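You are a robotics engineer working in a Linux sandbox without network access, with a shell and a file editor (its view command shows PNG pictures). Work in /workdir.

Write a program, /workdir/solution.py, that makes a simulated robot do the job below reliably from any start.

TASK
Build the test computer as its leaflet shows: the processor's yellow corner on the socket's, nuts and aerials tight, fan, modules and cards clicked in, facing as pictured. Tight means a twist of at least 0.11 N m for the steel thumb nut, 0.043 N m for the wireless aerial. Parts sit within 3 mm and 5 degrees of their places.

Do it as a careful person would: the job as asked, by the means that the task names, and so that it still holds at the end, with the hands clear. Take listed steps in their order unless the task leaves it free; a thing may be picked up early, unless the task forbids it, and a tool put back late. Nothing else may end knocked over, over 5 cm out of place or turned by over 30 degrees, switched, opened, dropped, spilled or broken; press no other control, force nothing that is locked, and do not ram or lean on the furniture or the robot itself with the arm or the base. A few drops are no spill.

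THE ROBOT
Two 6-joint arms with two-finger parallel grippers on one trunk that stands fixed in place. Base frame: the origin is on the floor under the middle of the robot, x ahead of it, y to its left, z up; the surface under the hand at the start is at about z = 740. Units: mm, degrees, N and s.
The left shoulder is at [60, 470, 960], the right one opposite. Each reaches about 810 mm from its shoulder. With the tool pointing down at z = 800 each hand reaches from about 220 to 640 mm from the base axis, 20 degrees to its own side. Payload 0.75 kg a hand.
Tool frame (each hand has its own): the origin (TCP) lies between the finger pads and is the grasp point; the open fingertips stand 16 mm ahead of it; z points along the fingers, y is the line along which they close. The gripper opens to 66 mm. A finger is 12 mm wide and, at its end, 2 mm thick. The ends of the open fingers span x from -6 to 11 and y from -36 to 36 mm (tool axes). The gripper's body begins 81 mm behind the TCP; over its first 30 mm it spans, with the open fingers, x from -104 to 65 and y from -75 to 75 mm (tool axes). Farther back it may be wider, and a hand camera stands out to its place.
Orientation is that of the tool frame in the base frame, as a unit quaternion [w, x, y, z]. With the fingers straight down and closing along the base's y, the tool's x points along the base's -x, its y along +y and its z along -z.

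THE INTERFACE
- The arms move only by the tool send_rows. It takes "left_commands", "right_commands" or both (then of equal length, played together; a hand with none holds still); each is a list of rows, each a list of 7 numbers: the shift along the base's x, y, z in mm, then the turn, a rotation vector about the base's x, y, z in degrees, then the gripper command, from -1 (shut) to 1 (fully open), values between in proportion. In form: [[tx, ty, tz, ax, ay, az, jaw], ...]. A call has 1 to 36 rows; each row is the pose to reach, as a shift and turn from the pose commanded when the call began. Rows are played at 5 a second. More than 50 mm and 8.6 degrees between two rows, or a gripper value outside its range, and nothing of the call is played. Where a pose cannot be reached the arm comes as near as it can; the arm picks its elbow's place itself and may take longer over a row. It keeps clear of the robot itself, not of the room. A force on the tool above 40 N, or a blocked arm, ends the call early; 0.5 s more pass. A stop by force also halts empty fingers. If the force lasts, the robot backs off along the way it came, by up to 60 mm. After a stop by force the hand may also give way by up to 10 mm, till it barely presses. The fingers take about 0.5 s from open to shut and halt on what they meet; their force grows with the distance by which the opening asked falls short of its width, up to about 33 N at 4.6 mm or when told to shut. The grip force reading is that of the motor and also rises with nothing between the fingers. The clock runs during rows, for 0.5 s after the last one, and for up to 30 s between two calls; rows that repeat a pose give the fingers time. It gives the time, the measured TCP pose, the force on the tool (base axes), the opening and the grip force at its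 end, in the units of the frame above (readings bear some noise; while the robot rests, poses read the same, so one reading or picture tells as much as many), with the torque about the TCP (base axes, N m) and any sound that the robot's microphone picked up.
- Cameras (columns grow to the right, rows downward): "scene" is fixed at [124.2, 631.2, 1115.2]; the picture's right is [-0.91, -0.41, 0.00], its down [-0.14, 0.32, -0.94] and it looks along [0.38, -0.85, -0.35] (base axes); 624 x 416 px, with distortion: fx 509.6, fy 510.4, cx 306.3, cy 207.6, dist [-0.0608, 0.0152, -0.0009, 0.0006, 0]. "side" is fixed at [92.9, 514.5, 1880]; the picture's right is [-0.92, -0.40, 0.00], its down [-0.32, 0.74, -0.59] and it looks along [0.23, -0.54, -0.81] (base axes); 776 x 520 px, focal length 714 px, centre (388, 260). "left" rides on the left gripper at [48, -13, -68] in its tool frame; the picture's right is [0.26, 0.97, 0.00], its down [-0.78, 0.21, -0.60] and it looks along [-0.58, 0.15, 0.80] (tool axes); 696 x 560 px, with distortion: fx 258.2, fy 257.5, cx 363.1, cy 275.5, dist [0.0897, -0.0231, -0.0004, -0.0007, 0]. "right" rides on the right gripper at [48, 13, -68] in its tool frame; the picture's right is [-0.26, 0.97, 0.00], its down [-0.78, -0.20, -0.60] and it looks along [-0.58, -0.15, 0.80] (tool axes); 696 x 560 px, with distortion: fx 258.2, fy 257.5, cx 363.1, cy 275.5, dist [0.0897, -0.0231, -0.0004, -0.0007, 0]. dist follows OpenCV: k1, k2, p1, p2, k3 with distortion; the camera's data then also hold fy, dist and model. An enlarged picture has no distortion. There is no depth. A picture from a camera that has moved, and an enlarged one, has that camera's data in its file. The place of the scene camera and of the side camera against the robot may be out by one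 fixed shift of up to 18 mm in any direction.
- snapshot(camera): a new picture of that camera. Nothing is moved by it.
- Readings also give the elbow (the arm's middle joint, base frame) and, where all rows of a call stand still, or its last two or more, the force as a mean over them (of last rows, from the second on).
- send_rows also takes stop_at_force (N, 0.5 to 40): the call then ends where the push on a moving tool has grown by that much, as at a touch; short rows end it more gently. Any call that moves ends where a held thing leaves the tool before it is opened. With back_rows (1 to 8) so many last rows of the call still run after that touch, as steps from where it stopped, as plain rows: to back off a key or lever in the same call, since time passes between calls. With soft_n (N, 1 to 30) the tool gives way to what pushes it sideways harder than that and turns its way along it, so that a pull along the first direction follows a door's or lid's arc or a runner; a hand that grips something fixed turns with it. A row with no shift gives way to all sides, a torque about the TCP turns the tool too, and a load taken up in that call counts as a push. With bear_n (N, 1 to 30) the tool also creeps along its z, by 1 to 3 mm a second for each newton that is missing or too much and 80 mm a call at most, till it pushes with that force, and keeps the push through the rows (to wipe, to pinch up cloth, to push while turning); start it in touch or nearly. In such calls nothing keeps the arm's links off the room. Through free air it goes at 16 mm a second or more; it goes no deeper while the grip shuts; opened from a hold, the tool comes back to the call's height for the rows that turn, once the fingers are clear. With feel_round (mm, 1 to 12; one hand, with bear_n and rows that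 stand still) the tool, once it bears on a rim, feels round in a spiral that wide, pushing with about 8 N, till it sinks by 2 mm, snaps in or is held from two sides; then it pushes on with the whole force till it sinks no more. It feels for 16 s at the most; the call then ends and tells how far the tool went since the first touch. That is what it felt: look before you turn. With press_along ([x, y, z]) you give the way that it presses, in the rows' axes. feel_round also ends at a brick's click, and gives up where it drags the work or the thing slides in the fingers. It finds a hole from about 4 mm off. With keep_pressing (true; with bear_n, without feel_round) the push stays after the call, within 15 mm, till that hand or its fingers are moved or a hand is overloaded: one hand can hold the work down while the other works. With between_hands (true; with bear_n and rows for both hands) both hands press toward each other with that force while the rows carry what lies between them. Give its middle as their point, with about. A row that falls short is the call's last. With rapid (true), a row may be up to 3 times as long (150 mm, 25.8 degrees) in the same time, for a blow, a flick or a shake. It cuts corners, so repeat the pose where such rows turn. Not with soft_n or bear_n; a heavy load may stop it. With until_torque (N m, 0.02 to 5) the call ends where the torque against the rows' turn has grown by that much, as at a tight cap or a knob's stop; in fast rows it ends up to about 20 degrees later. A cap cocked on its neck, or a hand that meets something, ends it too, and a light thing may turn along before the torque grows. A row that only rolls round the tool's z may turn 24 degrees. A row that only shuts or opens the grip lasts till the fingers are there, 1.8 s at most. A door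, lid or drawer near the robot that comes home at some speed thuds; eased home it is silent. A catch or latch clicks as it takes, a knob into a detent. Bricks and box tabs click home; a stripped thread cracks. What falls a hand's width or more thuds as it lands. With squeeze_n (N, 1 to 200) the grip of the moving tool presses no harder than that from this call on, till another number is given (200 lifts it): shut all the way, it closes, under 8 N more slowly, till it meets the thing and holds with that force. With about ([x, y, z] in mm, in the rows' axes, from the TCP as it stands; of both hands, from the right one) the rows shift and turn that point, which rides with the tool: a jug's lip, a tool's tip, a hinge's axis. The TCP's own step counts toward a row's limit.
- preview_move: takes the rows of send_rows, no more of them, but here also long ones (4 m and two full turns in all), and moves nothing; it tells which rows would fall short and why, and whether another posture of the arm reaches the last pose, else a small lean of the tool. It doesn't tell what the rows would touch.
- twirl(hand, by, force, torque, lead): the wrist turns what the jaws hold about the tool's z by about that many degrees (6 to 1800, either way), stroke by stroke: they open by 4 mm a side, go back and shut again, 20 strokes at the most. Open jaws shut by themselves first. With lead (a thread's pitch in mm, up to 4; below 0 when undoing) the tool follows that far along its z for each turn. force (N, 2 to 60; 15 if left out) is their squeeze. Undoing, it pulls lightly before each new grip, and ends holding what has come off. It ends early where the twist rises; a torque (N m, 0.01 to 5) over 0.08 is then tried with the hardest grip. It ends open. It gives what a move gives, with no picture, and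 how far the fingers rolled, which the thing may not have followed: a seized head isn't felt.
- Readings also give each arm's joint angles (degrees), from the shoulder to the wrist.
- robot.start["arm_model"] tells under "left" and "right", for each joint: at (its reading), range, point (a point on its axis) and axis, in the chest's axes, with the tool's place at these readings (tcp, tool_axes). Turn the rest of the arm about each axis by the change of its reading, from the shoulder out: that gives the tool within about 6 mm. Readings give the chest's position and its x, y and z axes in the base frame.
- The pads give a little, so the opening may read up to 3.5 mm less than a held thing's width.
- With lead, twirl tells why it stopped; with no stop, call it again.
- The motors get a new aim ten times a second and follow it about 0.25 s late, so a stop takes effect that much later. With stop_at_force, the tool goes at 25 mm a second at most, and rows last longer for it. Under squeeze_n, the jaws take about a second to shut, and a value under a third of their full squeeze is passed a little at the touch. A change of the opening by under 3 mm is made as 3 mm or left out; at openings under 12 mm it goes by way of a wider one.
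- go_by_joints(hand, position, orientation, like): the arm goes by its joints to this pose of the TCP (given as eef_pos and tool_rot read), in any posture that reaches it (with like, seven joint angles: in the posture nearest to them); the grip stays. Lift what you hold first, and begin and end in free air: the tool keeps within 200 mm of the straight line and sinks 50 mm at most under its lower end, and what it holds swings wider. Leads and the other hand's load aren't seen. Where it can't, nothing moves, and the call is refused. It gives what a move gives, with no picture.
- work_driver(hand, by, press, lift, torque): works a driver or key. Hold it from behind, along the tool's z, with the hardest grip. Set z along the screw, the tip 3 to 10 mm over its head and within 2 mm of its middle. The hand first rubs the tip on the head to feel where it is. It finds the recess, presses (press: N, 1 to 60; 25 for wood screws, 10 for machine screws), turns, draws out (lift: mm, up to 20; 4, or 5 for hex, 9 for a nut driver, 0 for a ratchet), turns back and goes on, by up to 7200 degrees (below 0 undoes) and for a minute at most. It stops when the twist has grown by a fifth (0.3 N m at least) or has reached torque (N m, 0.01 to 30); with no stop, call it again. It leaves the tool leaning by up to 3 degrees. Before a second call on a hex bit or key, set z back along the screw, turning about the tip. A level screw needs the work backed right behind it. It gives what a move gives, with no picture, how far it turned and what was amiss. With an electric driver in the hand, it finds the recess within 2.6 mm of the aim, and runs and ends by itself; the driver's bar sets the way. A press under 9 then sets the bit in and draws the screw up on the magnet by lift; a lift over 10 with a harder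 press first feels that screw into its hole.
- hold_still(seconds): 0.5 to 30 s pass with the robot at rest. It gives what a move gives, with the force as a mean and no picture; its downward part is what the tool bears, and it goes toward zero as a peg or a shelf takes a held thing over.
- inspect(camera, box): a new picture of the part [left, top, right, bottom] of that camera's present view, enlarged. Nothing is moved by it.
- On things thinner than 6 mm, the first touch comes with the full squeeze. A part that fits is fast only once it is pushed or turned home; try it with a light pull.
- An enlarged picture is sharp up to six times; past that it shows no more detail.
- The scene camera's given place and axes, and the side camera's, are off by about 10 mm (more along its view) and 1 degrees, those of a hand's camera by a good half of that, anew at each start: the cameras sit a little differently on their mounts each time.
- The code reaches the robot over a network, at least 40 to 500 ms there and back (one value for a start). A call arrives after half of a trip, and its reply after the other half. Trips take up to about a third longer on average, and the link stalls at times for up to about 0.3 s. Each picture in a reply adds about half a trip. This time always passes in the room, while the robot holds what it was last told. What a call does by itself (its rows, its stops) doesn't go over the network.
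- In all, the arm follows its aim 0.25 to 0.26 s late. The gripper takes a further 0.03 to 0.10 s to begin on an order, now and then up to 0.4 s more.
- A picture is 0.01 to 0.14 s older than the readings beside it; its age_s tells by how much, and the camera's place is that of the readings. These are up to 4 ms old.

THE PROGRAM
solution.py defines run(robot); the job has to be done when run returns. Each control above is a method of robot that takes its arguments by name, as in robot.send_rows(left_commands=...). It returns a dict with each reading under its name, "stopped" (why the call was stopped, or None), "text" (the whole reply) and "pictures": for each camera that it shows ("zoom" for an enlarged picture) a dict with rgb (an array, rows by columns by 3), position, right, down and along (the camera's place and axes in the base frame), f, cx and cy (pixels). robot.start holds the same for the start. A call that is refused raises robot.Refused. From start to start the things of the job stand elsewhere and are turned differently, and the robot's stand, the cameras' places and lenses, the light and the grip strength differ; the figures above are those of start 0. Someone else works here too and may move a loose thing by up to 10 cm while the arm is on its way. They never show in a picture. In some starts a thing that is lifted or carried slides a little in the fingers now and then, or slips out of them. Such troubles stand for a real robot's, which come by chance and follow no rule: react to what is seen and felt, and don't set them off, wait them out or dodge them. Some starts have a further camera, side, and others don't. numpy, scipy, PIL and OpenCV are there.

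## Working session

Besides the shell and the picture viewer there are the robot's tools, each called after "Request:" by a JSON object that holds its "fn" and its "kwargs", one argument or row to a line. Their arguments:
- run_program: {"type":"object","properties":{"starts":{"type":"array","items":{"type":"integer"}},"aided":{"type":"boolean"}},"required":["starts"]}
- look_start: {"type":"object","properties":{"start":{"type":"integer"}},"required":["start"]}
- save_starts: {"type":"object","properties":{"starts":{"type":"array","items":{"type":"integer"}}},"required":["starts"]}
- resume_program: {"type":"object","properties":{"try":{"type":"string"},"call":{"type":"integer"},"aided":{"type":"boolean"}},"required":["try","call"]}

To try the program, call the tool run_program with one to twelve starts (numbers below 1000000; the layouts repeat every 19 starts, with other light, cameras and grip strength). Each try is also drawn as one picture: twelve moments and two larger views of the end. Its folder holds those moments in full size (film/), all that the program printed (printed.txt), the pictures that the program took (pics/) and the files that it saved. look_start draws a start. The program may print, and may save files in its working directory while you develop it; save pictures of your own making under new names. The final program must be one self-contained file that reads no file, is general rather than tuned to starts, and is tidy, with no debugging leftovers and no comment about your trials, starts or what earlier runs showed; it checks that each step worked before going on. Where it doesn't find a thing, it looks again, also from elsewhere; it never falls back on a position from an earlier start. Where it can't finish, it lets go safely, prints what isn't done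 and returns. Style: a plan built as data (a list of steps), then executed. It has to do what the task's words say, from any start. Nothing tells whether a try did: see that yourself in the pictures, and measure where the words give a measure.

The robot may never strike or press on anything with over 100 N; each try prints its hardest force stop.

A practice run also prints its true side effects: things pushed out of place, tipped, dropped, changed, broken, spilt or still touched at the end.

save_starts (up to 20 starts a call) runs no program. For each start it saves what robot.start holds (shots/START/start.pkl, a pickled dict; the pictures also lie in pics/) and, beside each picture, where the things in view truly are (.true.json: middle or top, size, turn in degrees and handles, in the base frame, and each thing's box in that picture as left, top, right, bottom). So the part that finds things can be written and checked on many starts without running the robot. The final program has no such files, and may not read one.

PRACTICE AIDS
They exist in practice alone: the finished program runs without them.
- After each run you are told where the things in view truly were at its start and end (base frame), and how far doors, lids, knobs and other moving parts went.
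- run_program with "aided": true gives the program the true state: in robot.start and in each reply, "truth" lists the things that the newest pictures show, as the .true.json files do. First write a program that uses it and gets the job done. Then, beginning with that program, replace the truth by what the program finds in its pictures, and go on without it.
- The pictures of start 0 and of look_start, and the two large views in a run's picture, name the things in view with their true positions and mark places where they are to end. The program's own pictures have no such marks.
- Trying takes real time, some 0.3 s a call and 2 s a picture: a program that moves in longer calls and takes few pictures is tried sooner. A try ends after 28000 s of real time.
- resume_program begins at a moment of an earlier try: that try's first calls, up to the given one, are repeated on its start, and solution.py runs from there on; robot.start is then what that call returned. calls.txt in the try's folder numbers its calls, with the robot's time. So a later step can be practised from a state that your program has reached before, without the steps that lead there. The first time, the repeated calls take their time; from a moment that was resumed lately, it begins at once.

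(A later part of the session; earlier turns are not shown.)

```bash
cd /workdir && cat src/p_hold.py; cat t_.py; ls runs/045_start38/ runs/045_start20 | head -80
```

```text
from o_plan import *


# ---------------------------------------------------------------- taking, passing on and letting go

DOWN = np.array([0, 0, -1.0])
PINCH = pose((3.5, 0, 12))
BACKS = (45, 30, 60, 80, 100, 20)       # from how far back a hand may come in


def above(frame, height):
    return shifted(frame, -height * DOWN)


def backed(tool, distance):
    return tool @ pose((0, 0, -distance))


def pinched(arm, in_hand):
    """The pose in the hand that is nearest to a given one and lies flat between the pads."""
    nominal = inverse(PINCH) @ inverse(arm.grip)
    step = offset(np.eye(4), inverse(PINCH) @ in_hand @ inverse(nominal))
    return PINCH @ nudged(np.eye(4), step * [1, 0, 1, 0, 1, 0]) @ nominal


def hiders(cell, part):
    return [(thing.shape.solids, thing.frame) for thing in cell.things if thing.frame is not None and thing is not part
            and norm(thing.middle - part.middle) < thing.shape.radius + part.shape.radius + 60]


def spread_between(shape, one, other):
    """How far the corners of a shape lie apart at two poses, at the most."""
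    return norm(carry(one, shape.corners) - carry(other, shape.corners), axis=1).max()


def measure(cell, part, views, swing=8):
    """Fits a held part's pose in the hand to some views, that hand's first; gives how well the edges support it.

    The part may have swung between the pads by about so many degrees; the greater a change, the more support it needs.
    """
    arm, shape, random = part.holder, part.shape, np.random.default_rng(0)
    pinch, expected = arm.tool @ PINCH, arm.tool @ pinched(arm, arm.in_hand)
    slopes = block_diag(pinch[:3, :3].T, pinch[:3, :3].T)
    slopes[:3, 3:] = pinch[:3, :3].T @ np.radians(np.cross(np.eye(3), pinch[:3, 3] - expected[:3, 3])).T
    belief = slopes.T @ trust((4, 0.3, 4), (0.8, swing, 0.8)) @ slopes
    sharp, own, others = [copy.copy(view.close or view) for view in views], views[0].doubt, hiders(cell, part)
    for view, enlarged in zip(views, sharp):
        enlarged.doubt = 0.1 if view.arm is arm else np.hypot(own, view.doubt)
    search = Search(sharp, [], [], (0, 0), (5, 5))

    def slid(starts, count, spreads):
        """The likeliest of many poses that lie slid between the pads from some poses."""
        slides = random.normal(size=(count, 6)) * [1, 0, 1, 0, swing / 4, 0] * np.resize(spreads, (count, 1))
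        slides = np.array([pinch @ nudged(np.eye(4), slide) for slide in slides]) @ inverse(pinch)
        frames = (slides[:, None] @ starts).reshape(-1, 4, 4)
        return frames[np.argsort(-search.edge_score(shape, frames, sharp, 100))]

    def worth(found):
        change = np.tanh(spread_between(shape, found[0], expected) / 5) * (0.02 if len(views) > 1 else 0.1)
        colours = search.colour_score(shape, found[0][None], sharp, 900)[0] * (1 - search.spill(part.kind, found[0]))
        return found[1] * (0.15 + colours) * (1 - change)

    def best_of(starts):
        return max((fit(shape, start, sharp, (1.2, 0.8, 0.5, 0.3, 0.25), (expected, belief), others) for start in starts), key=worth)
    starts = []
    for start in slid(expected[None], 4000, (1.5, 3, 4, 7))[:150]:
        if len(starts) < 10 and all(spread_between(shape, start, other) > 3 for other in starts):
            starts.append(start)
    frame, support = best_of([expected] + [slid(start[None], 8 * swing, 0.6)[0] for start in starts])
    sight = unit(frame[:3, 3] - views[0].camera[:3, 3])
    for way in (sight, frame[:3, np.argmax(shape.high - shape.low)], sight):
        frame, support = best_of([shifted(frame, step * way) for step in (0, -1.5, 1.5, -3, 3)])
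    if support < 0.25 + 0.17 * np.tanh(spread_between(shape, frame, expected) / 10):
        frame, support = arm.tool @ arm.in_hand, 0
    arm.in_hand = inverse(arm.tool) @ frame
    if len(views) > 1 and support > 0.35 and views[1].doubt < own:
        seen = fit(shape, frame, [views[1].close or views[1]], (0.5, 0.3), (frame, trust(own, 0.01)), others)[0]
        arm.local = pose(seen[:3, 3] - frame[:3, 3]) @ arm.local
    part.frame = arm.tool @ arm.in_hand
    return support


def around(part, frame=None):
    """Points that frame a part in a picture."""
    shape = part.shape
    return carry(part.frame if frame is None else frame, shape.middle + 1.2 * (shape.corners - shape.middle))


def gauge(cell, part, watcher=None):
    """Sees how a part lies in the hand, again if it has slid; the other hand may watch from the side."""
    check_hold(cell, part.holder)
    for swing in (8, 8, 45):
        before = part.frame
        views = cell.looks((part.holder, watcher), around(part))
        support = measure(cell, part, views, swing)
        if support > 0.35 and (spread_between(part.shape, before, part.frame) < 4 or swing > 8):
            break


def check_hold(cell, arm):
    """Makes sure that a part is still between the fingers as it was taken; one that is gone is taken to lie below them."""
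    part = arm.held
    if part and not -4.5 < arm.gap - arm.width < 2.5:
        if arm.gap > 2:
            arm.width, arm.askew = arm.gap + 1, True
            raise Setback(f"the {part.name} has gone askew in the {arm.side} hand")
        arm.held, part.holder, part.frame = None, None, above(part.frame, PCB - part.middle[2])
        raise Setback(f"the {part.name} has slipped from the {arm.side} hand")


def come_near(cell, arm, poses):
    """Takes an arm through free air to the first of some poses that it can get to."""
    for frame in poses:
        if arm.margin(frame) > -1:
            with contextlib.suppress(NoWay):
                return cell.travel(arm, frame)
    raise NoWay(f"no free way for the {arm.side} arm")


def approach(cell, arm, part, tool, gap):
    """Opens a hand and takes it to where it can come straight in to a pose on a part; shuns that grip if it cannot."""
    cell.jaws(arm, gap, squeeze_n=200)
    way = np.array([backed(tool, back) for back in range(0, max(BACKS) + 1, 5)])
    room = np.minimum.accumulate(cell.room(carry_balls(way, hand_balls(arm.sign, gap)), [part]).min(1))
    try:
        come_near(cell, arm, [way[back // 5] for back in BACKS if room[back // 5] > min(room[0], 1.5) - 1])
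    except NoWay:
        cell.grips[part.kind].shun(inverse(part.frame) @ tool)
        raise


def take(cell, arm, part, grip, width, gap):
    """Closes a hand on a part, whether that lies or is held out by the other hand."""
    approach(cell, arm, part, part.frame @ grip, gap)
    if part.holder:
        gauge(cell, part, arm)
    view = cell.look(arm, around(part)).sharpest(part.middle)
    view.doubt = 0.05
    place, support = fit(part.shape, part.frame, [view], (2, 1.2, 0.7, 0.4), (part.frame, trust(1.2, 2)), hiders(cell, part))
    if support < 0.3:
        raise Setback(f"the {part.name} is not where it was")
    tool = place @ grip
    landed = cell.land(arm, tool, tool[:3, 2], (14, 8, 4), [(0, 0, TIP)], (1.3, 1.1))
    arm.grip, arm.width = grip, width
    if landed and gap > width + 9:
        cell.jaws(arm, width + 6)
    in_hand = pinched(arm, inverse(arm.tool) @ place)
    if landed:
        cell.jaws(arm, 0)
    if not (landed and -4.5 < arm.gap - width < 4):
        cell.grips[part.kind].shun(grip)
        cell.jaws(arm, gap)
        draw_back(cell, arm, part)
        raise Setback(f"the {arm.side} hand did not get hold of the {part.name}")
    arm.held, arm.in_hand, arm.width, part.holder = part, in_hand, max(width, arm.gap), arm
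    arm.hold_failed = arm.askew = False


def draw_back(cell, arm, part):
    """Draws an open hand back from a part, as far as it takes to be clear of it."""
    tool, balls = arm.tool_at(arm.aim), hand_balls(arm.sign, arm.gap)
    skin = carry(inverse(tool) @ part.frame, part.shape.skin)
    within = TIP - skin[np.abs(skin[:, 0]) < 30, 2].min(initial=TIP)
    for back in (max(40, within + 12), 40, 25, 15):
        way = np.array(between(tool, backed(tool, back), 5))
        if arm.margin(way[-1]) > -2 and (back == 15 or cell.room(carry_balls(way, balls), [part]).min() > 0):
            return cell.line(arm, way[-1], 8, relax=True)


def let_go(cell, arm, gap, place=None):
    """Opens a hand and draws it back; the part stays at a place, or in the other hand."""
    part, arm.held = arm.held, None
    if part.holder is arm:
        part.holder, part.frame = None, place
    cell.jaws(arm, gap)
    draw_back(cell, arm, part)


def pick_up(cell, arm, part, grips):
    _, tools, gaps = hold_costs(cell, arm, part, part.frame, grips)
    part.frame = tools[0] @ inverse(grips.frames[0])
    cell.make_way(arm)
    take(cell, arm, part, grips.frames[0], grips.widths[0], gaps[0])
    cell.line(arm, above(arm.tool_at(arm.aim), 20), 5, relax=True)
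    gauge(cell, part)


def place_for_hand(cell, part, place, nearest=True):
    """The one of a place's like poses that is nearest to a held part's, or suits its hand, and the opening to let go with."""
    arm = part.holder
    grips = cell.grips[part.kind].with_taken(inverse(arm.in_hand), arm.width).only([-1])
    if nearest:
        grips.alike = min(grips.alike, key=lambda like: apart(place @ like, part.frame)[1])[None]
    costs, tools, gaps = hold_costs(cell, arm, part, place, grips)
    if not np.isfinite(costs[0]):
        raise Setback(f"the {part.name} has shifted in the {arm.side} hand")
    return tools[0] @ arm.in_hand, gaps[0]


def carry_over(cell, part, place, heights):
    """Brings a held part over a place."""
    arm, place = part.holder, place_for_hand(cell, part, place, False)[0]
    come_near(cell, arm, [above(place, height) @ inverse(arm.in_hand) for height in heights])
    check_hold(cell, arm)


def ease_down(cell, part, place, low, patience):
    """Lowers a held part to a height over a place, and stirs it where it sticks; gives the height that it gets to."""
    arm, stuck = part.holder, 0
    grip, height = inverse(arm.in_hand), part.frame[2, 3] - place[2, 3]
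    while height > low + 0.7 and stuck <= patience:
        if stuck < 2:
            lower = above(place, max(height - 3.5, low - 0.5)) @ grip
            cell.press(arm, [lower] * 3, place[:3, 3], 2 * stuck)
        else:
            angles, radius = np.arange(1, 17) * np.pi / 4, 0.8 * (stuck - 1)
            stirs = np.c_[np.cos(angles), np.sin(angles), np.zeros((16, 3)), np.sin(1.5 * angles) * 40 / (30 + part.shape.radius)]
            frames = [nudged(above(place, height - 1), radius * stir) @ grip for stir in (*stirs, *np.zeros((2, 6)))]
            cell.press(arm, frames, place[:3, 3], 2.5)
        before, height = height, part.frame[2, 3] - place[2, 3]
        stuck = stuck + 1 if height > before - 0.7 else 0
    return height


def push_home(cell, part, place, most):
    """Pushes a held part down harder and harder, up to a force, till it clicks or turns out to stand on a rim."""
    arm, heights, aim = part.holder, [part.frame[2, 3] - place[2, 3]], np.inf
    for force in range(4, most + 1, 4):
        aim = max(min(aim, heights[-1] - 1), 0)
        cell.press(arm, [above(place, aim) @ inverse(arm.in_hand)] * 4, place[:3, 3], force - np.array([2, 0, 0, 0]))
        heights.append(part.frame[2, 3] - place[2, 3])
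        gives_way = norm(part.frame[:2, 3] - place[:2, 3]) > 4 or heights[-1] < -4
        if "snap" in cell.heard or gives_way or (force >= 16 and heights[-1] > max(heights[1] - 0.5, 3)):
            break
    tool = above(place, max(heights[-1], 0)) @ inverse(arm.in_hand)
    cell.press(arm, [tool] * 4, place[:3, 3], force * np.array([0.6, 0.3, 0, 0]))


def shoves(cell, part):
    """Ways and lengths by which a lying part can slide freely to where a hand gets at it, the best first."""
    skin = carry_balls(part.frame, np.insert(part.shape.skin[::3], 3, 0, axis=1))
    least, options = min(cell.room(skin, [part]).min(), 0) - 1.5, []
    long_axis = part.frame[:3, np.argmax(part.shape.high - part.shape.low)]
    for angle in range(0, 360, 30):
        way = rz(angle) @ unit(long_axis * [1, 1, 0] + [1e-6, 0, 0])
        for length in range(5, 71, 5):
            moved = shifted(part.frame, length * way)
            on_table = (np.abs(part.middle[:2] + length * way[:2]) < (-FRONT - 25, 440)).all()
            if not on_table or cell.room(skin + np.r_[length * way, 0], [part]).min() < least:
                break
            if length % 15 == 10 and length > 15:
                cost = min(hold_costs(cell, arm, part, moved, cell.grips[part.kind])[0].min() for arm in cell.arms)
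                options.append((min(cost, 30) + 0.02 * length + cell.whims(1)[0], way, length))
    return [option[1:] for option in sorted(options, key=lambda option: option[0])]


def pushers(cell, arm, part, way, length):
    """The first and last pose for shut fingers that push a part along a way, with how awkward that is; or None."""
    skin = carry(part.frame, part.shape.skin)
    skin = skin[np.abs((skin - part.middle) @ np.cross(way, UP[0])) < 4]
    rear = skin[skin @ way < (skin @ way).min() + 4]
    behind = np.r_[part.middle[:2] + ((rear - part.middle) @ way).min() * way[:2], min(rear[:, 2].min() + 2, part.middle[2])]
    balls, options = hand_balls(arm.sign, 0), []
    for tilt, heading, roll in grid((0, 15, 30, 45), range(0, 360, 30), range(0, 360, 30)):
        tool = pose(behind, facing(rz(heading) @ ry(-tilt) @ DOWN, roll)) @ pose((-3.5, 0, -TIP))
        first, last = shifted(tool, -12 * way), shifted(tool, (length - 3) * way)
        if arm.margin(np.array([first, last, above(first, 30), above(last, 30)])).min() < 2:
            continue
        path = np.array(between(above(first, 20), first, 2) + between(first, last, 7))
        slack = (cell.room(carry_balls(path, balls), [part]) - needed_room(balls)).min()
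        touch = depth_in(part.shape.solids, carry(inverse(part.frame) @ tool, balls[:, :3])).min(1) - balls[:, 3]
        if slack > -0.5 and touch.min() > -7 and touch[balls[:, 2] < -5].min() > -3:
            options.append((0.05 * tilt + 3 * np.exp(-slack) + 2 * abs(tool[:3, 0] @ way), arm, first, last))
    return min(options, key=lambda option: option[0], default=None)


def shove(cell, part):
    """Pushes a lying part that no hand can get at to a better place."""
    for way, length in shoves(cell, part)[:10]:
        options = [option for arm in cell.arms if (option := pushers(cell, arm, part, way, length))]
        if options:
            _, arm, first, last = min(options, key=lambda option: option[0])
            cell.make_way(arm)
            cell.jaws(arm, 0)
            come_near(cell, arm, [above(first, height) for height in (30, 45, 20)])
            cell.look(arm)
            if cell.land(arm, first, DOWN, (14, 8, 4), [(0, 0, TIP)], (1.5, 1)):
                part.frame = shifted(part.frame, length * way)
                cell.line(arm, last, 3, stop_at_force=25)
            cell.line(arm, shifted(arm.tool_at(arm.aim), -4 * way - 30 * DOWN), 6, relax=True)
            return cell.jaws(arm, OPEN)
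    raise NoRoom(f"no hand can get at the {part.name}")
from ck import *
cell=load('045_start38/ck_0538')
part=[t for t in cell.things if t.kind is NUT and t.frame is not None and t.middle[0]>140][0];print(part.frame.round(2))
g=cell.grips[NUT]
for t in cell.things:
    if t.name=='leaflet': print(t.frame.round(2))
for arm in cell.arms:
    reach,tools=reach_costs(arm,part.frame,g,20);ok=np.isfinite(reach);print(arm.side,arm.shoulder,ok.sum(),np.degrees(np.arccos(-tools[ok][:,2,2])).min() if ok.any() else None)
    W=np.broadcast_to(g.widths,ok.shape)[ok];T=tools[ok];res=[]
    for t,w in zip(T,W):
        b=hand_balls(arm.sign,w+6);s=cell.room(carry_balls(t,b),[part])-needed_room(b);res.append((s.min(),t,w,b))
    for s,t,w,b in sorted(res,key=lambda r:-r[0])[:5]: print(round(s,1),w,t[:3,2].round(2),nearest(cell,carry_balls(t,b),[part])[:2])
print([(w.round(2),l) for w,l in shoves(cell,part)[:10]])
runs/045_start20:
calls.txt
ck_0067_stock.pkl
ck_0096_held_processor.pkl
ck_0118_done0.pkl
ck_0136_held_heat_sink.pkl
ck_0160_done1.pkl
ck_0190_held_thumb_nut.pkl
ck_0217_loose_thumb_nut.pkl
ck_0421_loose_thumb_nut.pkl
ck_0468_loose_thumb_nut.pkl
dbg
film
film.png
log.txt
moves.txt
pics
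printed.txt
solution.py

runs/045_start38/:
calls.txt
ck_0072_stock.pkl
ck_0100_held_processor.pkl
ck_0120_done0.pkl
ck_0151_held_heat_sink.pkl
ck_0175_done1.pkl
ck_0210_shove.pkl
ck_0294_held_thumb_nut.pkl
ck_0534_failed2.pkl
ck_0534_shove.pkl
ck_0547_shove.pkl
ck_0556_shove.pkl
ck_0566_shove.pkl
ck_0575_shove.pkl
ck_0584_failed3.pkl
ck_0584_shove.pkl
ck_0612_held_fan.pkl
ck_0637_done4.pkl
ck_0655_held_memory_stick.pkl
ck_0679_done5.pkl
ck_0697_held_memory_stick.pkl
ck_0717_done6.pkl
ck_0737_held_orange_module.pkl
ck_0760_done7.pkl
ck_0840_held_yellow_module.pkl
ck_0866_done8.pkl
ck_0901_held_graphics_card.pkl
ck_0923_done9.pkl
ck_0943_held_sound_card.pkl
ck_0964_done10.pkl
ck_0983_held_aerial.pkl
ck_1007_loose_aerial.pkl
ck_1052_done11.pkl
ck_1098_held_aerial.pkl
ck_1124_loose_aerial.pkl
ck_1169_done12.pkl
dbg
film
film.png
log.txt
moves.txt
pics
printed.txt
solution.py
```

```bash
cd /workdir && cat hooks.py ck.py build.py
```

```text
import pickle,time,os,io,traceback,glob
from PIL import Image
np.set_printoptions(precision=2,suppress=True,linewidth=200)
G=globals()
class Rec:
    def __init__(s,robot,n=0): s.r=robot;s.n=n;s.start=robot.start;s.Refused=robot.Refused;s.last=None;s.log=open('log.txt','a');s.t=0
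    def __getattr__(s,name):
        def f(**k):
            s.n+=1;r=getattr(s.r,name)(**k)
            if 'left_eef_pos' in r: s.last=r;s.t=r.get('time_s',0)
            extra=[l for l in r['text'].split('\n') if not l.startswith(('left_','right_','time_s','chest')) and 'joints allow' not in l and 'stops so far' not in l and name not in('snapshot','inspect')]
            if extra: say('   >>',name,' / '.join(extra)[:300])
            return r
        return f
REC=[None];ECHO=[False];import sys
def say(*a):
    t=f'[{REC[0].n}] '+' '.join(str(x) for x in a);ECHO[0] and sys.stdout.write(t+'\n');REC[0].log.write(t+'\n');REC[0].log.flush()
NAMED={k:v for k,v in G.items() if isinstance(v,(Kind,Shape,Thing))}
NAMED.update({k+'.shape':v.shape for k,v in list(NAMED.items()) if isinstance(v,Kind)})
IDS={id(v):k for k,v in NAMED.items()}
class Pk(pickle.Pickler):
    def persistent_id(s,o):
        if id(o) in IDS: return IDS[id(o)]
        if isinstance(o,Rec): return '@robot'
        if isinstance(o,type) and G.get(o.__name__) is o and o.__module__==Cell.__module__: return '#'+o.__name__
class Un(pickle.Unpickler):
    def persistent_load(s,k): return REC[0] if k=='@robot' else G[k[1:]] if k[0]=='#' else NAMED[k]
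def checkpoint(cell,label):
    g=cell.__dict__.pop('grips',None)
    with open(f'ck_{REC[0].n:04d}_{label.replace(" ","_")}.pkl','wb') as f: Pk(f).dump((REC[0].n,cell))
    cell.grips=g
def begin(robot):
    REC[0]=Rec(robot)
    if RESUME:
        n,cell=Un(open(glob.glob('/workdir/runs/'+RESUME+'*')[0],'rb')).load();REC[0].n=n
        say('resumed; joint mismatch',[np.abs(a.read-Arm(a.side,robot.start).read).max().round(2) for a in cell.arms])
    else:
        cell=Cell(REC[0]);cell.grips=all_grips();take_stock(cell);checkpoint(cell,'stock')
    for a in cell.arms: (a.__dict__.setdefault('hold_failed',False),a.__dict__.setdefault('askew',False))
    for t in cell.things: t.__dict__.setdefault("turned",0.)
    cell.grips=all_grips();return cell
def overlay(v,items,size=(330,264)):
    k=2;im=np.ascontiguousarray(cv2.resize((255*(v.rgb/255.)**(1/1.3)).astype(np.uint8),None,fx=k,fy=k,interpolation=cv2.INTER_CUBIC));U=[]
    for sh,X in items:
        u=(v.project(carry(X,sh.outline(carry(inverse(X),v.camera[:3,3]))[0]))+.5)*k-.5;U.append(u)
    u=np.clip(U[0],0,im.shape[1::-1]) if len(U[0]) else np.array([[0,0],im.shape[1::-1]]);c=(u.min(0)+u.max(0))/2;h=float(np.clip(max((u.max(0)-u.min(0))*[.5,.625])*1.35,60,im.shape[1]/2))
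    im=cv2.resize(cv2.getRectSubPix(im,(int(2*h),int(1.6*h)),(float(c[0]),float(c[1]))),size,interpolation=cv2.INTER_AREA)
    for j,u in enumerate(U):
        for p in (u-c)*size[0]/int(2*h)+np.array(size)/2-.5:
            if np.abs(p).max()<2000: cv2.circle(im,(int(p[0]*16),int(p[1]*16)),12,((255,0,255),(0,255,0))[j>0],-1,cv2.LINE_AA,4)
    return im
def shot(label,views,items):
    os.makedirs('dbg',exist_ok=True);im=np.hstack([overlay(v,items) for v in views]);cv2.putText(im,f'{REC[0].n} {label}',(3,14),0,.45,(255,255,0),1)
    Image.fromarray(im).save(f'dbg/{REC[0].n:04d}_{label.replace(" ","_")}.jpg',quality=88)
def pack(v): return None if v is None else dict(picture=v.picture,camera=v.camera,free=np.packbits(v.free>.5),doubt=v.doubt,mat=v.mat,close=pack(v.close),side=v.arm.side)
def keep(label,views,**k):
    if KEEP[0]: os.makedirs('dbg',exist_ok=True);pickle.dump(dict(views=[pack(v) for v in views],**k),open(f'dbg/{REC[0].n:04d}_{label.replace(" ","_")}.pkl','wb'))
KEEP=[True]
def wrap(name,owner=None):
    def deco(h):
        f=getattr(owner,name) if owner else G[name]
        def g(*a,**k): return h(f,*a,**k)
        setattr(owner,name,g) if owner else G.__setitem__(name,g)
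    return deco
def tilt(X): return round(float(np.degrees(np.arccos(np.clip(X[2,2],-1,1)))),1)
@wrap('measure')
def _(f,cell,part,views,*a,**k):
    arm=part.holder;before=arm.in_hand;keep('hand',views,kind=part.name,tool=arm.tool,in_hand=before,grip=arm.grip,others=hiders(cell,part));r=f(cell,part,views,*a,**k)
    say('  measure',part.name,f'sup {r:.2f} gap {arm.gap:.1f}','change',offset(np.eye(4),inverse(PINCH)@arm.in_hand@inverse(before)@PINCH),'doubt',np.array([v.doubt for v in views]))
    shot('hand',[v.close or v for v in views],[(part.shape,part.frame)]);return r
@wrap('find',Search)
def _(f,s,kind,*a,**k):
    q,X=f(s,kind,*a,**k)
    if X is not None and a:
        c=carry(X,kind.shape.middle);say('  find',kind.name,f'{q:.2f}',c,'tilt',tilt(X),'moved %.1f %.0f'%apart(X@pose(kind.shape.middle),a[0][0]@pose(kind.shape.middle)),'twins',np.array(s.weighed[-len(kind.twins):]))
        shot('find',[v.sharpest(c) for v in s.views],[(kind.shape,X)]);keep('find',s.views,kind=kind.name,hint=a[0][0],found=X,known=[(IDS.get(id(a)),b) for a,b in s.known])
    elif q<.33: say('  coarse',kind.name,f'{q:.2f}')
    return q,X
@wrap('solve',Transfer)
def _(f,T):
    T.links=None;t0=time.process_time();r=f(T);a,g,act,tg=r
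    say('  plan',T.part.name,a.side,act,f'{time.process_time()-t0:.1f}s',f'{(T.start+T.end).min():.1f}' if not T.links else f'{T.links[0]:.1f} '+' '.join('LR'[l[0]]+':'+l[2] for l in T.links[1]));return r
FITS=[None]
@wrap('fit')
def _(f,*a,**k):
    r=f(*a,**k);FITS[0]=(a,r);return r
@wrap('take')
def _(f,cell,arm,part,grip,width,gap):
    X=part.frame;FITS[0]=None
    try: return f(cell,arm,part,grip,width,gap)
    finally:
        if FITS[0]:
            a,(Y,sup)=FITS[0];say('  take',part.name,arm.side,f'tilt {180-tilt(Y@grip):.0f} open {gap:.0f} sup {sup:.2f} refit',offset(X,Y),f'gap {arm.gap:.1f}/{width}','miss',offset(Y@grip,arm.tool));shot('take',a[2],[(part.shape,Y)])
def part_of(cell,kind): return [t for t in cell.things if t.kind is kind and not t.fitted][0]
def state(cell,arm): 
    r=REC[0].last;return f"F {np.array(r.get(arm.side+'_mean force',r[arm.side+'_force']))} T {np.array(r[arm.side+'_torque'])}"
@wrap('jaws',Cell)
def _(f,cell,arm,gap,**k):
    r=f(cell,arm,gap,**k)
    if gap==0: say('  shut',arm.side,f'gap {arm.gap:.1f} force',r[arm.side+'_finger_force'])
    return r
@wrap('send',Cell)
def _(f,cell,arm,reads,*a,**k):
    before=arm.read;r=f(cell,arm,reads,*a,**k);moved=next((q for q in reads[::-1] if np.abs(q-reads[-1]).max()>1e-6),before)
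    with open('moves.txt','a') as o: o.write(' '.join(f'{v:.3f}' for v in np.r_[REC[0].n,arm.sign,bool(k.get('relax')),k.get('loads') is not None,cell.grips[arm.held.kind].weight if arm.held else 0,before,arm.aim,unchain(arm.sign,arm.command),arm.read,arm.lean,arm.trim,reads[-1]-moved])+'\n')
    return r
@wrap('land',Cell)
def _(f,cell,arm,frame,*a,**k):
    n=REC[0].n;r=f(cell,arm,frame,*a,**k);say('  land',REC[0].n-n,'calls',offset(frame,arm.tool));return r
@wrap('press',Cell)
def _(f,cell,arm,frames,point,forces):
    cell.n_heard=len(cell.heard);r=f(cell,arm,frames,point,forces)
    if VERBOSE[0]: say('    press',len(frames),f'{np.max(forces):.0f}N',(arm.held.frame[:3,3]-point).round(1))
    return r
VERBOSE=[True]
@wrap('seen_at')
def _(f,cell,part,place,*a):
    r=f(cell,part,place,*a);b=FITS[0][0];Y,s=r;say('  seat',part.name,f'{s:.2f}',offset(place,Y));shot('seat',b[2],[(part.shape,Y)]);return r
@wrap('follow_board',Cell)
def _(f,cell,A):
    r=f(cell,A)
    if r[0,3]: say('  board slid',offset(np.eye(4),A))
    return r
@wrap('weigh',Search)
def _(f,s,kind,*a):
    r=f(s,kind,*a);s.weighed=getattr(s,'weighed',[])+[r[0]];return r
@wrap('best_stroke')
def _(f,cell,part,*a):
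    t0=time.process_time();r=f(cell,part,*a);say('  stroke',r[0].side,'spare',r[2],'len',len(r[3])*STROKE_STEP,'tilt',180-tilt(r[3][0]),r[3][0][:3,3],f'{time.process_time()-t0:.1f}s');return r
@wrap('set_in')
def _(f,cell,part,step):
    checkpoint(cell,'held '+part.name);say('  set_in',part.holder.side,'tilt',180-tilt(step.place@inverse(part.holder.in_hand)));return f(cell,part,step)
@wrap('tighten')
def _(f,cell,part,step):
    checkpoint(cell,'loose '+part.name);return f(cell,part,step)
QUICK=[False]
class Enough(Exception): pass
@wrap('send',Cell)
def _(f,cell,arm,reads,*a,**k):
    if 'until_torque' in k and QUICK[0]:
        cell.strokes+=1
        if cell.strokes>QUICK[0]: cell.quick_arm=arm;raise Enough
    try: return f(cell,arm,reads,*a,**k)
    except Stopped as e:
        say('  stopped',e);raise
@wrap('tighten')
def _(f,cell,part,step):
    cell.strokes=0
    try: return f(cell,part,step)
    except Enough:
        arm=cell.quick_arm;cell.jaws(arm,arm.gap+12,squeeze_n=200);draw_back(cell,arm,part);seen_at(cell,part,part.frame,(arm,))
def dev_run(robot,steps=None,quick=0):
    QUICK[0]=quick;t0=time.time();cell=begin(robot);bad=[0];times=[f'stock {time.time()-t0:.0f}']
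    def pr(*a):
        REC[0].log.write('!! '+' '.join(map(str,a))+'\n');REC[0].log.flush();sys.stdout.write(f'!! [{REC[0].n}] '+' '.join(map(str,a))[:200]+'\n');bad[0]+=1
        if bad[0]>4: raise Enough
    G['print']=pr
    for i in steps or range(len(PLAN)):
        if i in cell.__dict__.setdefault('did',set()): continue
        t0=time.time();say('STEP',i,PLAN[i].title,f'sim {REC[0].t:.0f}s');bad[0]=0
        try: carry_out(cell,PLAN[i]);cell.did.add(i);checkpoint(cell,f'done{i}');times.append(f'{i}:{time.time()-t0:.0f}')
        except (Enough,Setback): checkpoint(cell,f'failed{i}');times.append(f'{i}:FAILED');bad[0]=-99;withdraw(cell)
    withdraw(cell);sys.stdout.write(' '.join(times)+f' calls {REC[0].n} sim {REC[0].t:.0f}\n')
@wrap('feel_in',Cell)
def _(f,cell,arm,force,**k):
    r=f(cell,arm,force,**k);say('    bear',force,k,arm.held.frame[:3,3].round(1));return r
@wrap('shove')
def _(f,cell,part):
    checkpoint(cell,'shove');m=part.middle;r=f(cell,part);say('  shoved',part.name,part.middle-m);return r
"offline: from ck import *; cell=load('021_start9/ck_0146')"
import subprocess,os,sys,glob,re,types
_code='\n'.join(re.sub(r'^from [a-z]_\w+ import \*\n+','',open(f).read(),flags=re.M) for f in sorted(glob.glob('/workdir/src/[a-z]_*.py')))
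open('/tmp/all.py','w').write(_code);exec(compile(_code,'/tmp/all.py','exec'))
exec(open('/workdir/hooks.py').read().split("def wrap(")[0])
def load(name):
    n,cell=Un(open(glob.glob('/workdir/runs/'+name+'*')[0],'rb')).load();cell.grips=all_grips();[(a.__dict__.setdefault('hold_failed',False),a.__dict__.setdefault('askew',False)) for a in cell.arms];[t.__dict__.setdefault("turned",0.) for t in cell.things];cell.__dict__.update(slides=0,setbacks=0,random=np.random.default_rng(0));return cell
def nearest(cell,balls,skip=()):
    out=[]
    for t in cell.things:
        if t.frame is not None and t not in skip:
            d=depth_in(t.shape.solids,carry(inverse(t.frame),balls[:,:3])).min(1)-balls[:,3];out.append((round(d.min(),1),t.name,balls[d.argmin()].round()))
    return sorted(out,key=lambda o:o[0])[:3]
def unpack(d,cell):
    if d is None: return None
    v=View(d['picture'],d['camera']);v.free=np.unpackbits(d['free'])[:v.free.size].reshape(v.free.shape).astype(np.float32);v.doubt=d['doubt'];v.mat=d['mat'];v.picture=d['picture']
    v.arm=[a for a in cell.arms if a.side==d['side']][0];v.close=unpack(d['close'],cell);return v
def views_of(f,cell):
    d=pickle.load(open(glob.glob('/workdir/runs/'+f+'*.pkl')[0],'rb'));return [unpack(v,cell) for v in d['views']],d
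KIND={k.name:k for k in KINDS}
def show(rows,size=(440,352)):
    Image.fromarray(np.vstack([np.hstack([overlay(v,[(sh,X)],size) for v in vs]) for vs,sh,X in rows])).save('/tmp/a.png')
tilt=lambda X: round(float(np.degrees(np.arccos(np.clip(X[2,2],-1,1)))),1)
import glob,re,sys
out=[]
for f in sorted(glob.glob('/workdir/src/[a-z]_*.py')):
    s=re.sub(r'^from [a-z]_\w+ import \*\n+','',open(f).read(),flags=re.M);out.append(s.strip('\n'))
code='\n\n\n'.join(out)+'\n'
if len(sys.argv)>1:
    code+='\n\nimport sys;sys.path[:0]=["/workdir"]\nexec(compile(%r,"hooks","exec"))\n'%open('/workdir/hooks.py').read()
    if sys.argv[1]!='-': code+=open(sys.argv[1]).read()
    code+='\nRESUME=%r\n'%(sys.argv[2] if len(sys.argv)>2 else None)
open('/workdir/solution.py','w').write(code);compile(code,'solution.py','exec')
```

```bash
cd /workdir && cat src/k_cell.py
```

```text
from j_arm import *


# ---------------------------------------------------------------- moving among the things

class Setback(Exception):
    """A step did not go as planned; the message says how."""


class Stopped(Setback):
    """The robot has ended a move early."""


class NoWay(Setback):
    """An arm cannot get to a pose through free air."""


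class NoRoom(Setback):
    """No hand can get at a part."""


class Thing:
    """Something on the table, with its pose where that is known."""

    def __init__(self, name, shape, frame=None, kind=None, veil=0.0, fitted=False):
        self.name, self.shape, self.frame, self.kind, self.veil = name, shape, frame, kind, veil
        self.holder, self.fitted = None, fitted     # a thing that is fitted moves with the mainboard
        self.turned = 0.0                           # how far it has been turned down its thread

    @property
    def middle(self):
        return carry(self.frame, self.shape.middle)


def ball_gap(balls, others):
    """The least distance from each set of balls to some other balls."""
    flat = balls.reshape(-1, 4)
    gaps = [(cdist(flat[first:first + 8000, :3], others[:, :3]) - others[:, 3]).min(1) for first in range(0, len(flat), 8000)]
    return (np.concatenate(gaps).reshape(balls.shape[:-1]) - balls[..., 3]).min(-1)


class Cell:
    """The robot and what it knows of the table."""

    def __init__(self, robot):
        self.robot = robot
        self.arms = [Arm(side, robot.start) for side in ("left", "right")]
        self.things, self.grips, self.heard, self.slides = [], {}, "", 0
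        self.random, self.setbacks = np.random.default_rng(0), 0
        for arm in self.arms:
            self.anchor(arm)

    def other(self, arm):
        return self.arms[1 - self.arms.index(arm)]

    def whims(self, count):
        """Random worths that grow with a step's setbacks, so that a choice that has failed is not made again and again."""
        return self.setbacks * self.random.random(count)

    def call(self, control, **arguments):
        try:
            reply = getattr(self.robot, control)(**arguments)
        except self.robot.Refused as refusal:
            raise Setback(f"the robot has refused: {refusal}") from refusal
        for arm in self.arms:
            arm.note(reply)
            if arm.held and arm.held.holder is arm:
                arm.held.frame = arm.tool @ arm.in_hand
        self.heard += reply["text"]
        return reply

    def anchor(self, arm):
        """Commands the pose that holds an arm where it stands, as all later rows count from the commanded pose."""
        arm.start_afresh()
        x, y, z, w = Rotation.from_matrix(arm.command[:3, :3]).as_quat()
        with contextlib.suppress(Setback):
            self.call("go_by_joints", hand=arm.side, position=arm.command[:3, 3].tolist(), orientation=[w, x, y, z],
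                      like=np.insert(arm.read, 2, 0).tolist())

    def room(self, balls, skip=()):
        """How far each ball is from the table and from the things that lie on it, up to 30 mm."""
        flat = balls.reshape(-1, 4)
        room = np.minimum(flat[:, 2] - flat[:, 3], 30)
        for thing in self.things:
            if thing.frame is None or thing in skip or any(arm.held is thing for arm in self.arms):
                continue
            shape = thing.shape
            top = carry(thing.frame, shape.corners)[:, 2].max()
            near = np.nonzero(flat[:, 2] - flat[:, 3] - top < room)[0]
            local = carry(inverse(thing.frame), flat[near, :3])
            close = norm(local - np.clip(local, shape.low, shape.high), axis=1) - flat[near, 3] < room[near]
            near, local = near[close], local[close]
            for part in range(0, len(near), 8000):
                some = near[part:part + 8000]
                room[some] = np.minimum(room[some], depth_in(shape.solids, local[part:part + 8000]).min(1) - flat[some, 3])
        return room.reshape(balls.shape[:-1])

    def load_balls(self, arm, gap=None):
        """Balls that fill a gripper and what it holds, in its tool frame."""
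        balls = hand_balls(arm.sign, arm.gap if gap is None else gap)
        return np.vstack([balls, carry_balls(arm.in_hand, arm.held.shape.balls)]) if arm.held else balls

    def arm_balls(self, arm, with_load=True):
        balls = self.load_balls(arm) if with_load else hand_balls(arm.sign, arm.gap)
        return np.vstack([carry_balls(arm.tool, balls), arm.link_balls(arm.read)])

    def send(self, arm, reads, gaps=None, loads=None, relax=False, **options):
        """Plays joint readings to be reached, one a row, with the jaws' openings and the joint torques to push with.

        With relax, the command ends in the middle of the joints' friction, where they do not creep.
        """
        poses = []
        for index, read in enumerate(reads):
            arm.lean = np.clip(arm.lean + (read - arm.aim) / 0.08, -1, 1)
            arm.trim = arm.trim * np.exp(-np.abs(read - arm.aim).max() / 25)
            arm.aim = read
            aim = read + arm.lag(read, arm.lean) + arm.trim + (0 if loads is None else loads[index] / STIFFNESS)
            poses.append(chain(arm.sign, aim)[0])
        if relax:
            arm.lean = arm.lean * 0.0
            poses.append(chain(arm.sign, arm.aim + arm.lag(arm.aim, arm.lean) + arm.trim)[0])
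        gaps = [arm.jaw] * len(poses) if gaps is None else gaps
        rows, last = [], arm.command
        for frame, gap in zip(poses, gaps):
            distance, angle = apart(last, frame)
            rows += [(step, gap) for step in between(last, frame, int(max(distance / 48, angle / 8.3)) + 1)]
            last = frame
        while rows:
            count = next((index for index, (frame, _) in enumerate(rows[:36]) if apart(arm.command, frame)[1] > 160), 36)
            batch, rows = rows[:count], rows[count:]
            commands = [[*offset(arm.command, frame), float(np.clip(gap / 33 - 1, -1, 1))] for frame, gap in batch]
            reply = self.call("send_rows", **{arm.side + "_commands": commands}, **options)
            arm.command, arm.jaw = batch[-1]
            if reply["stopped"] or "out of reach" in reply["text"]:
                self.anchor(arm)
                raise Stopped(f"the {arm.side} arm was {reply['stopped'] or 'kept from its aim'}")
        return reply

    def line(self, arm, frame, pace=12, **options):
        """Moves the tool straight to a pose, by so many millimetres a row."""
        start = arm.tool_at(arm.aim)
        distance, angle = apart(start, frame)
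        reads = [arm.read_for(step) for step in between(start, frame, int(max(distance, 4 * angle) / pace) + 1)]
        if not np.isfinite(reads).all():
            raise Setback(f"the {arm.side} arm does not reach")
        return self.send(arm, reads + reads[-1:] * 2, **options)

    def trim(self, arm, share=0.6):
        """Corrects the commands to come by a share of how far the tool now is from its aim."""
        change = share * arm.correction(offset(arm.tool, arm.tool_at(arm.aim)))
        arm.lean = np.where(np.abs(change) > 0.15, np.sign(change), arm.lean)
        arm.trim = np.clip(arm.trim + change, -1.5, 1.5)

    def close_in(self, arm, frame, direction, stops=(9, 4), relax=False):
        """Comes to a pose along a direction, stopping short of it to make up for the arm's sag and friction."""
        direction = np.asarray(direction)
        if (frame[:3, 3] - arm.tool[:3, 3]) @ direction < stops[0] + 3:
            self.line(arm, shifted(frame, -(stops[0] + 6) * direction), 7)
        for short in stops:
            self.line(arm, shifted(frame, -short * direction), 7)
            self.trim(arm)
        return self.line(arm, frame, 5, relax=relax)

    def land(self, arm, frame, direction, stops, points, tolerance, relax=True):
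        """Closes in on a pose till some points of the tool miss their places by little, sideways and along the way.

        Gives whether they came near; if not, something is in the way.
        """
        blocked = 0
        for attempt in range(5):
            self.close_in(arm, frame, direction, stops if attempt == 0 else stops[-2:], relax)
            miss = carry(arm.tool, points) - carry(frame, points)
            along = miss @ direction
            miss = np.array([norm(miss - np.outer(along, direction), axis=1).max(), abs(along.mean())])
            blocked += miss.max() > 3
            if (miss < np.multiply(tolerance, 1 + 0.25 * attempt)).all() or blocked > 1:
                break
        return miss.max() < 3

    def leeway(self, arm, start, end, meeting):
        """How much room, up to 16 mm, a way leaves that is straight in the joints; less will do near its ends."""
        count = int(np.abs((end - start) * [1, 1, 0.8, 0.4, 0.4, 0.3]).max() / 1.5) + 2
        reads = np.linspace(start, end, count)
        base, bend = arm.base, arm.bend((start + end) / 2)
        balls = carry_balls(np.array([base @ chain(arm.sign, read + bend)[0] for read in reads]), self.load_balls(arm))
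        gone, left = (norm(balls[..., :3] - balls[index, :, :3], axis=-1) for index in (0, -1))
        room = self.room(balls)
        leeway = room[room < np.minimum(room[0] + 0.25 * gone, np.maximum(room[-1], 0) + 0.25 * left) - 1.5].min(initial=16)
        others = self.arm_balls(self.other(arm))
        others = others[others[:, 3] > 4]
        links = ball_gap(np.array([arm.link_balls(read) for read in reads[::3]]), others)
        if leeway < 4 or links.min() < min(12, links[0] - 3):
            return 0
        large = balls[0, :, 3] > 4
        room = ball_gap(balls[:, large, None], others)
        near_end = np.maximum(room[-1], 3) + 0.3 * left[:, large] if meeting else np.inf
        return leeway * (room > np.minimum(np.minimum(room[0] + 0.3 * gone[:, large], near_end) - 1.5, 24)).all()

    def raised(self, arm, read, height):
        """The posture that lifts the tool by a height, drawn toward the shoulder as far as its reach needs."""
        tool = arm.tool_at(read)
        inward = unit((arm.shoulder - tool[:3, 3]) * [1, 1, 0])
        for draw in (0, 20, 50, 100):
            frame = shifted(tool, draw * inward + [0, 0, height])
            if arm.margin(frame) > -4:
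                return arm.read_for(frame)
        return read - np.array([0, 0.12, 0, 0, 0, 0]) * height

    def route(self, arm, goal, meeting=False):
        """Postures by which an arm gets to a posture without touching anything, and the room that they leave; or None."""
        if not np.isfinite(goal).all():
            return None
        known, heights = {}, sorted(itertools.product((0, 40, 90, 160), repeat=2), key=sum)

        def leeway(start, end):
            key = start.tobytes() + end.tobytes()
            if key not in known:
                known[key] = self.leeway(arm, start, end, meeting and end is goal)
            return known[key]
        ups, downs = ({height: [self.raised(arm, read, height)] * (height > 0) for height in (0, 40, 90, 160)}
                      for read in (arm.aim, goal))
        hubs = [[], [self.raised(arm, (arm.aim + goal) / 2, 200)]] + [[arm.rest]] * (not arm.held)
        for need, hub, (up, down) in itertools.product((16, 8, 4), hubs, heights):
            way = [arm.aim, *ups[up], *hub, *downs[down], goal]
            if all(leeway(start, end) >= need for start, end in zip(way, way[1:])):
                return way, [leeway(start, end) for start, end in zip(way, way[1:])]
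        return None

    def go(self, arm, goal):
        """Takes an arm to a posture through free air, moving the other arm aside if need be."""
        other = self.other(arm)
        way = self.route(arm, goal, other.held is not None)
        if way is None and not other.held:
            self.make_way(arm)
            way = self.route(arm, goal)
        if way is None and self.edge_away(arm):
            way = self.route(arm, goal, other.held is not None)
        self.follow(arm, way)

    def edge_away(self, arm):
        """Takes a hemmed-in hand a little way off, upward if it holds something; gives whether it has moved."""
        tool, others = arm.tool_at(arm.aim), self.arm_balls(self.other(arm))
        ways = np.vstack([unit(grid(*[(-1, 0, 1)] * 3)), -tool[:3, 2]])
        paths = np.array([[shifted(tool, length * way) for length in (0, 4, 8, 14, 22, 30, 40)] for way in ways])
        balls = carry_balls(paths, self.load_balls(arm))
        room = np.minimum(self.room(balls).min(-1), ball_gap(balls, others))
        if arm.held:
            goal = self.raised(arm, arm.aim, 40) if room[0, 0] < 2 else None
        else:
            good = (arm.margin(paths).min(1) > min(arm.margin(tool), 0) - 1) & (room.min(1) > room[0, 0] - 1.5)
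            gain = np.where(good, (room - room[0, 0]).sum(1), 0)
            goal = arm.read_for(paths[gain.argmax(), -1]) if gain.max() > 10 else None
        if goal is not None:
            self.send(arm, list(np.linspace(arm.aim, goal, 9)[1:]), relax=True)
        return goal is not None

    def follow(self, arm, way):
        """Goes along a route, the slower the less room it leaves."""
        if way is None:
            raise NoWay(f"no free way for the {arm.side} arm")
        (postures, leeways), reads, arm.local = way, [], np.eye(4)
        for start, end, leeway in zip(postures, postures[1:], leeways):
            sweep = np.abs((end - start) * [10, 10, 8, 5, 5, 4.5]).max()
            count = int(sweep / (leeway * (1.6 if arm.held else 2.25))) + 2
            share = np.arange(1, count + 1) / count
            reads += list(start + np.outer(share - 0.09 * np.sin(2 * np.pi * share), end - start))
        self.send(arm, reads + reads[-1:] * 2, relax=True)
        if np.abs(arm.read - arm.aim).max() > 1.2:
            miss = apart(arm.tool, arm.tool_at(arm.aim))[0]
            self.anchor(arm)
            if miss > 25:
                raise Stopped(f"the {arm.side} arm has not got to its aim")
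            self.send(arm, reads[-1:] * 3, relax=True)

    def make_way(self, arm):
        """Sends the other arm to its rest, if it holds nothing and can get there."""
        other = self.other(arm)
        if not other.held and np.abs(other.read - other.rest).max() > 5:
            way = self.route(other, other.rest) or (self.edge_away(other) and self.route(other, other.rest))
            if way:
                self.follow(other, way)

    def travel(self, arm, frame):
        self.go(arm, arm.read_for(frame))

    def press(self, arm, frames, point, forces):
        """Goes through some poses while it pushes down, at a point of the world, with a force for each."""
        reads = [arm.read_for(frame) for frame in frames]
        if not np.isfinite(reads).all():
            raise Setback(f"the {arm.side} arm does not reach")
        _, points, axes = chain(arm.sign, reads[-1])
        load = torques(points, axes, carry(inverse(arm.base), point), -arm.base[2, :3])
        return self.send(arm, reads, loads=np.outer(np.broadcast_to(forces, len(reads)), load))

    def feel_in(self, arm, force):
        """Lets the robot feel for the hole under a held part and push it in with a force; takes the push off again."""
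        self.call("send_rows", **{arm.side + "_commands": [[0.0] * 6 + [-1.0]] * 2}, bear_n=force, feel_round=3,
                  press_along=(-arm.base[2, :3]).tolist())
        self.anchor(arm)
        self.anchor(self.other(arm))

    def jaws(self, arm, gap, **options):
        """Opens or shuts a gripper where it stands."""
        commands = [[0.0] * 6 + [float(np.clip(gap / 33 - 1, -1, 1))]] * 2
        arm.jaw = gap
        reply = self.call("send_rows", **{arm.side + "_commands": commands}, **options)
        if reply["stopped"]:
            self.anchor(arm)
        return reply

    # ------------------------------------------------------------ looking

    def view_of(self, arm, picture, points=None):
        """A hand camera's picture, placed in the world; the other arm is masked out where it is ahead of some points."""
        camera = pose(picture["position"], square(np.stack([picture[axis] for axis in ("right", "down", "along")], 1)))
        read = unchain(arm.sign, camera @ inverse(arm.mount))
        view = View(picture, arm.tool_at(read) @ arm.eye)
        view.arm, view.read, view.picture, view.mat = arm, read, picture, arm.mat
        mask_fingers(view, arm.tool_at(read), arm.gap)
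        other, depth = self.other(arm), np.inf if points is None else norm(points - view.camera[:3, 3], axis=1).max()
        balls = np.vstack([carry_balls(other.tool, BODY_BALLS), other.link_balls(other.read)])
        for *middle, radius in carry_balls(inverse(view.camera), balls):
            if middle[2] > 0.5 * norm(middle) and norm(middle) - radius < depth:
                cv2.circle(view.free, view.pixels(np.array(middle)).astype(int).tolist(),
                           int(view.focal[0] * radius / middle[2]), 0, -1)
        mask_fingers(view, other.tool, other.gap, 1.5, depth)
        return view

    def look(self, arm, points=None, doubt=(1.5, 0.25)):
        """Takes a picture, and an enlarged one of some points; where the mainboard shows, it tells the arm's errors."""
        arm.local = np.eye(4)
        view = self.view_of(arm, self.robot.snapshot(camera=arm.side)["pictures"][arm.side], points)
        view.close = None if points is None else self.zoom(view, points)
        target = SPECKS.mean(0) if points is None else points.mean(0)
        views, least = [view] + [view.close] * bool(view.close), 7 if doubt[0] < 2 else 14
        apparent, count, information = board_by_specks(views, *doubt, int(20 + 60 * doubt[1]))
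        specks = SPECKS[view.shows(view.project(SPECKS))]
        if count < 12 and points is not None and (norm(specks - target, axis=1) < 150).sum() > 15:
            views += filter(None, [self.zoom(view, specks[np.argsort(norm(specks - target, axis=1))[:40]])])
            apparent, count, information = board_by_specks(views, *doubt, 40)
        if count < least and specks_in_sight(view.camera) > 40:
            (apparent, count, information), least = board_by_specks(views, doubt[0] + 6, doubt[1] + 0.7, 80), 13
        view.doubt = 0.7
        if count >= least:
            there = about(-target)[:3]
            view.doubt = min(np.sqrt(0.01 + np.trace(there @ np.linalg.solve(information, there.T)) / 3), 0.7)
            view.camera, change = inverse(apparent) @ view.camera, self.follow_board(apparent)
            if count >= 14:
                arm.learn(view.read, change @ apparent, information)
            arm.local = view.camera @ inverse(arm.tool_at(view.read) @ arm.eye)
        if view.close:
            view.close.camera, view.close.doubt = view.camera, view.doubt
        return view

    def looks(self, arms, points):
        """Pictures of some points by some hands, taken anew if they show that the mainboard has slid."""
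        slides = self.slides
        views = [self.look(arm, points) for arm in arms if arm]
        return views if slides == self.slides else [self.look(arm, points) for arm in arms if arm]

    def follow_board(self, apparent):
        """Where the mainboard has slid, moves the world's frame with it; gives that change of frame."""
        slide = offset(np.eye(4), apparent) * [1, 1, 0, 0, 0, 1]
        if norm(slide * [1, 1, 0, 0, 0, 2]) < 2 or not any(thing.fitted for thing in self.things):
            return np.eye(4)
        change, self.slides = inverse(nudged(np.eye(4), slide)), self.slides + 1
        for thing in self.things:
            if thing.frame is not None and not thing.fitted:
                thing.frame = change @ thing.frame
        for arm in self.arms:
            arm.rebase(change)
        return change

    def zoom(self, view, points, margin=8):
        """An enlarged picture of some points of a view that was just taken; None where that would show no more."""
        pixels = view.project(points)
        low, high = np.maximum(pixels.min(0) - margin, 0), np.minimum(pixels.max(0) + margin, view.size - 1)
        share = max(((high - low) / view.size).max(), 1 / 6)
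        if (high <= low).any() or share > 0.6:
            return None
        half = share * (view.size - 1) / 2
        middle = np.clip((low + high) / 2, half, view.size - 1 - half)
        corners = np.r_[middle - half, middle + half].round().astype(int).tolist()
        picture = self.robot.inspect(camera=view.arm.side, box=corners)["pictures"]["zoom"]
        scale = 0.5 if share < 0.3 else 0.75
        return self.view_of(view.arm, dict(
            picture, rgb=cv2.resize(picture["rgb"], None, fx=scale, fy=scale, interpolation=cv2.INTER_AREA),
            f=picture["f"] * scale, fy=picture.get("fy", picture["f"]) * scale,
            cx=(picture["cx"] + 0.5) * scale - 0.5, cy=(picture["cy"] + 0.5) * scale - 0.5), points)
```

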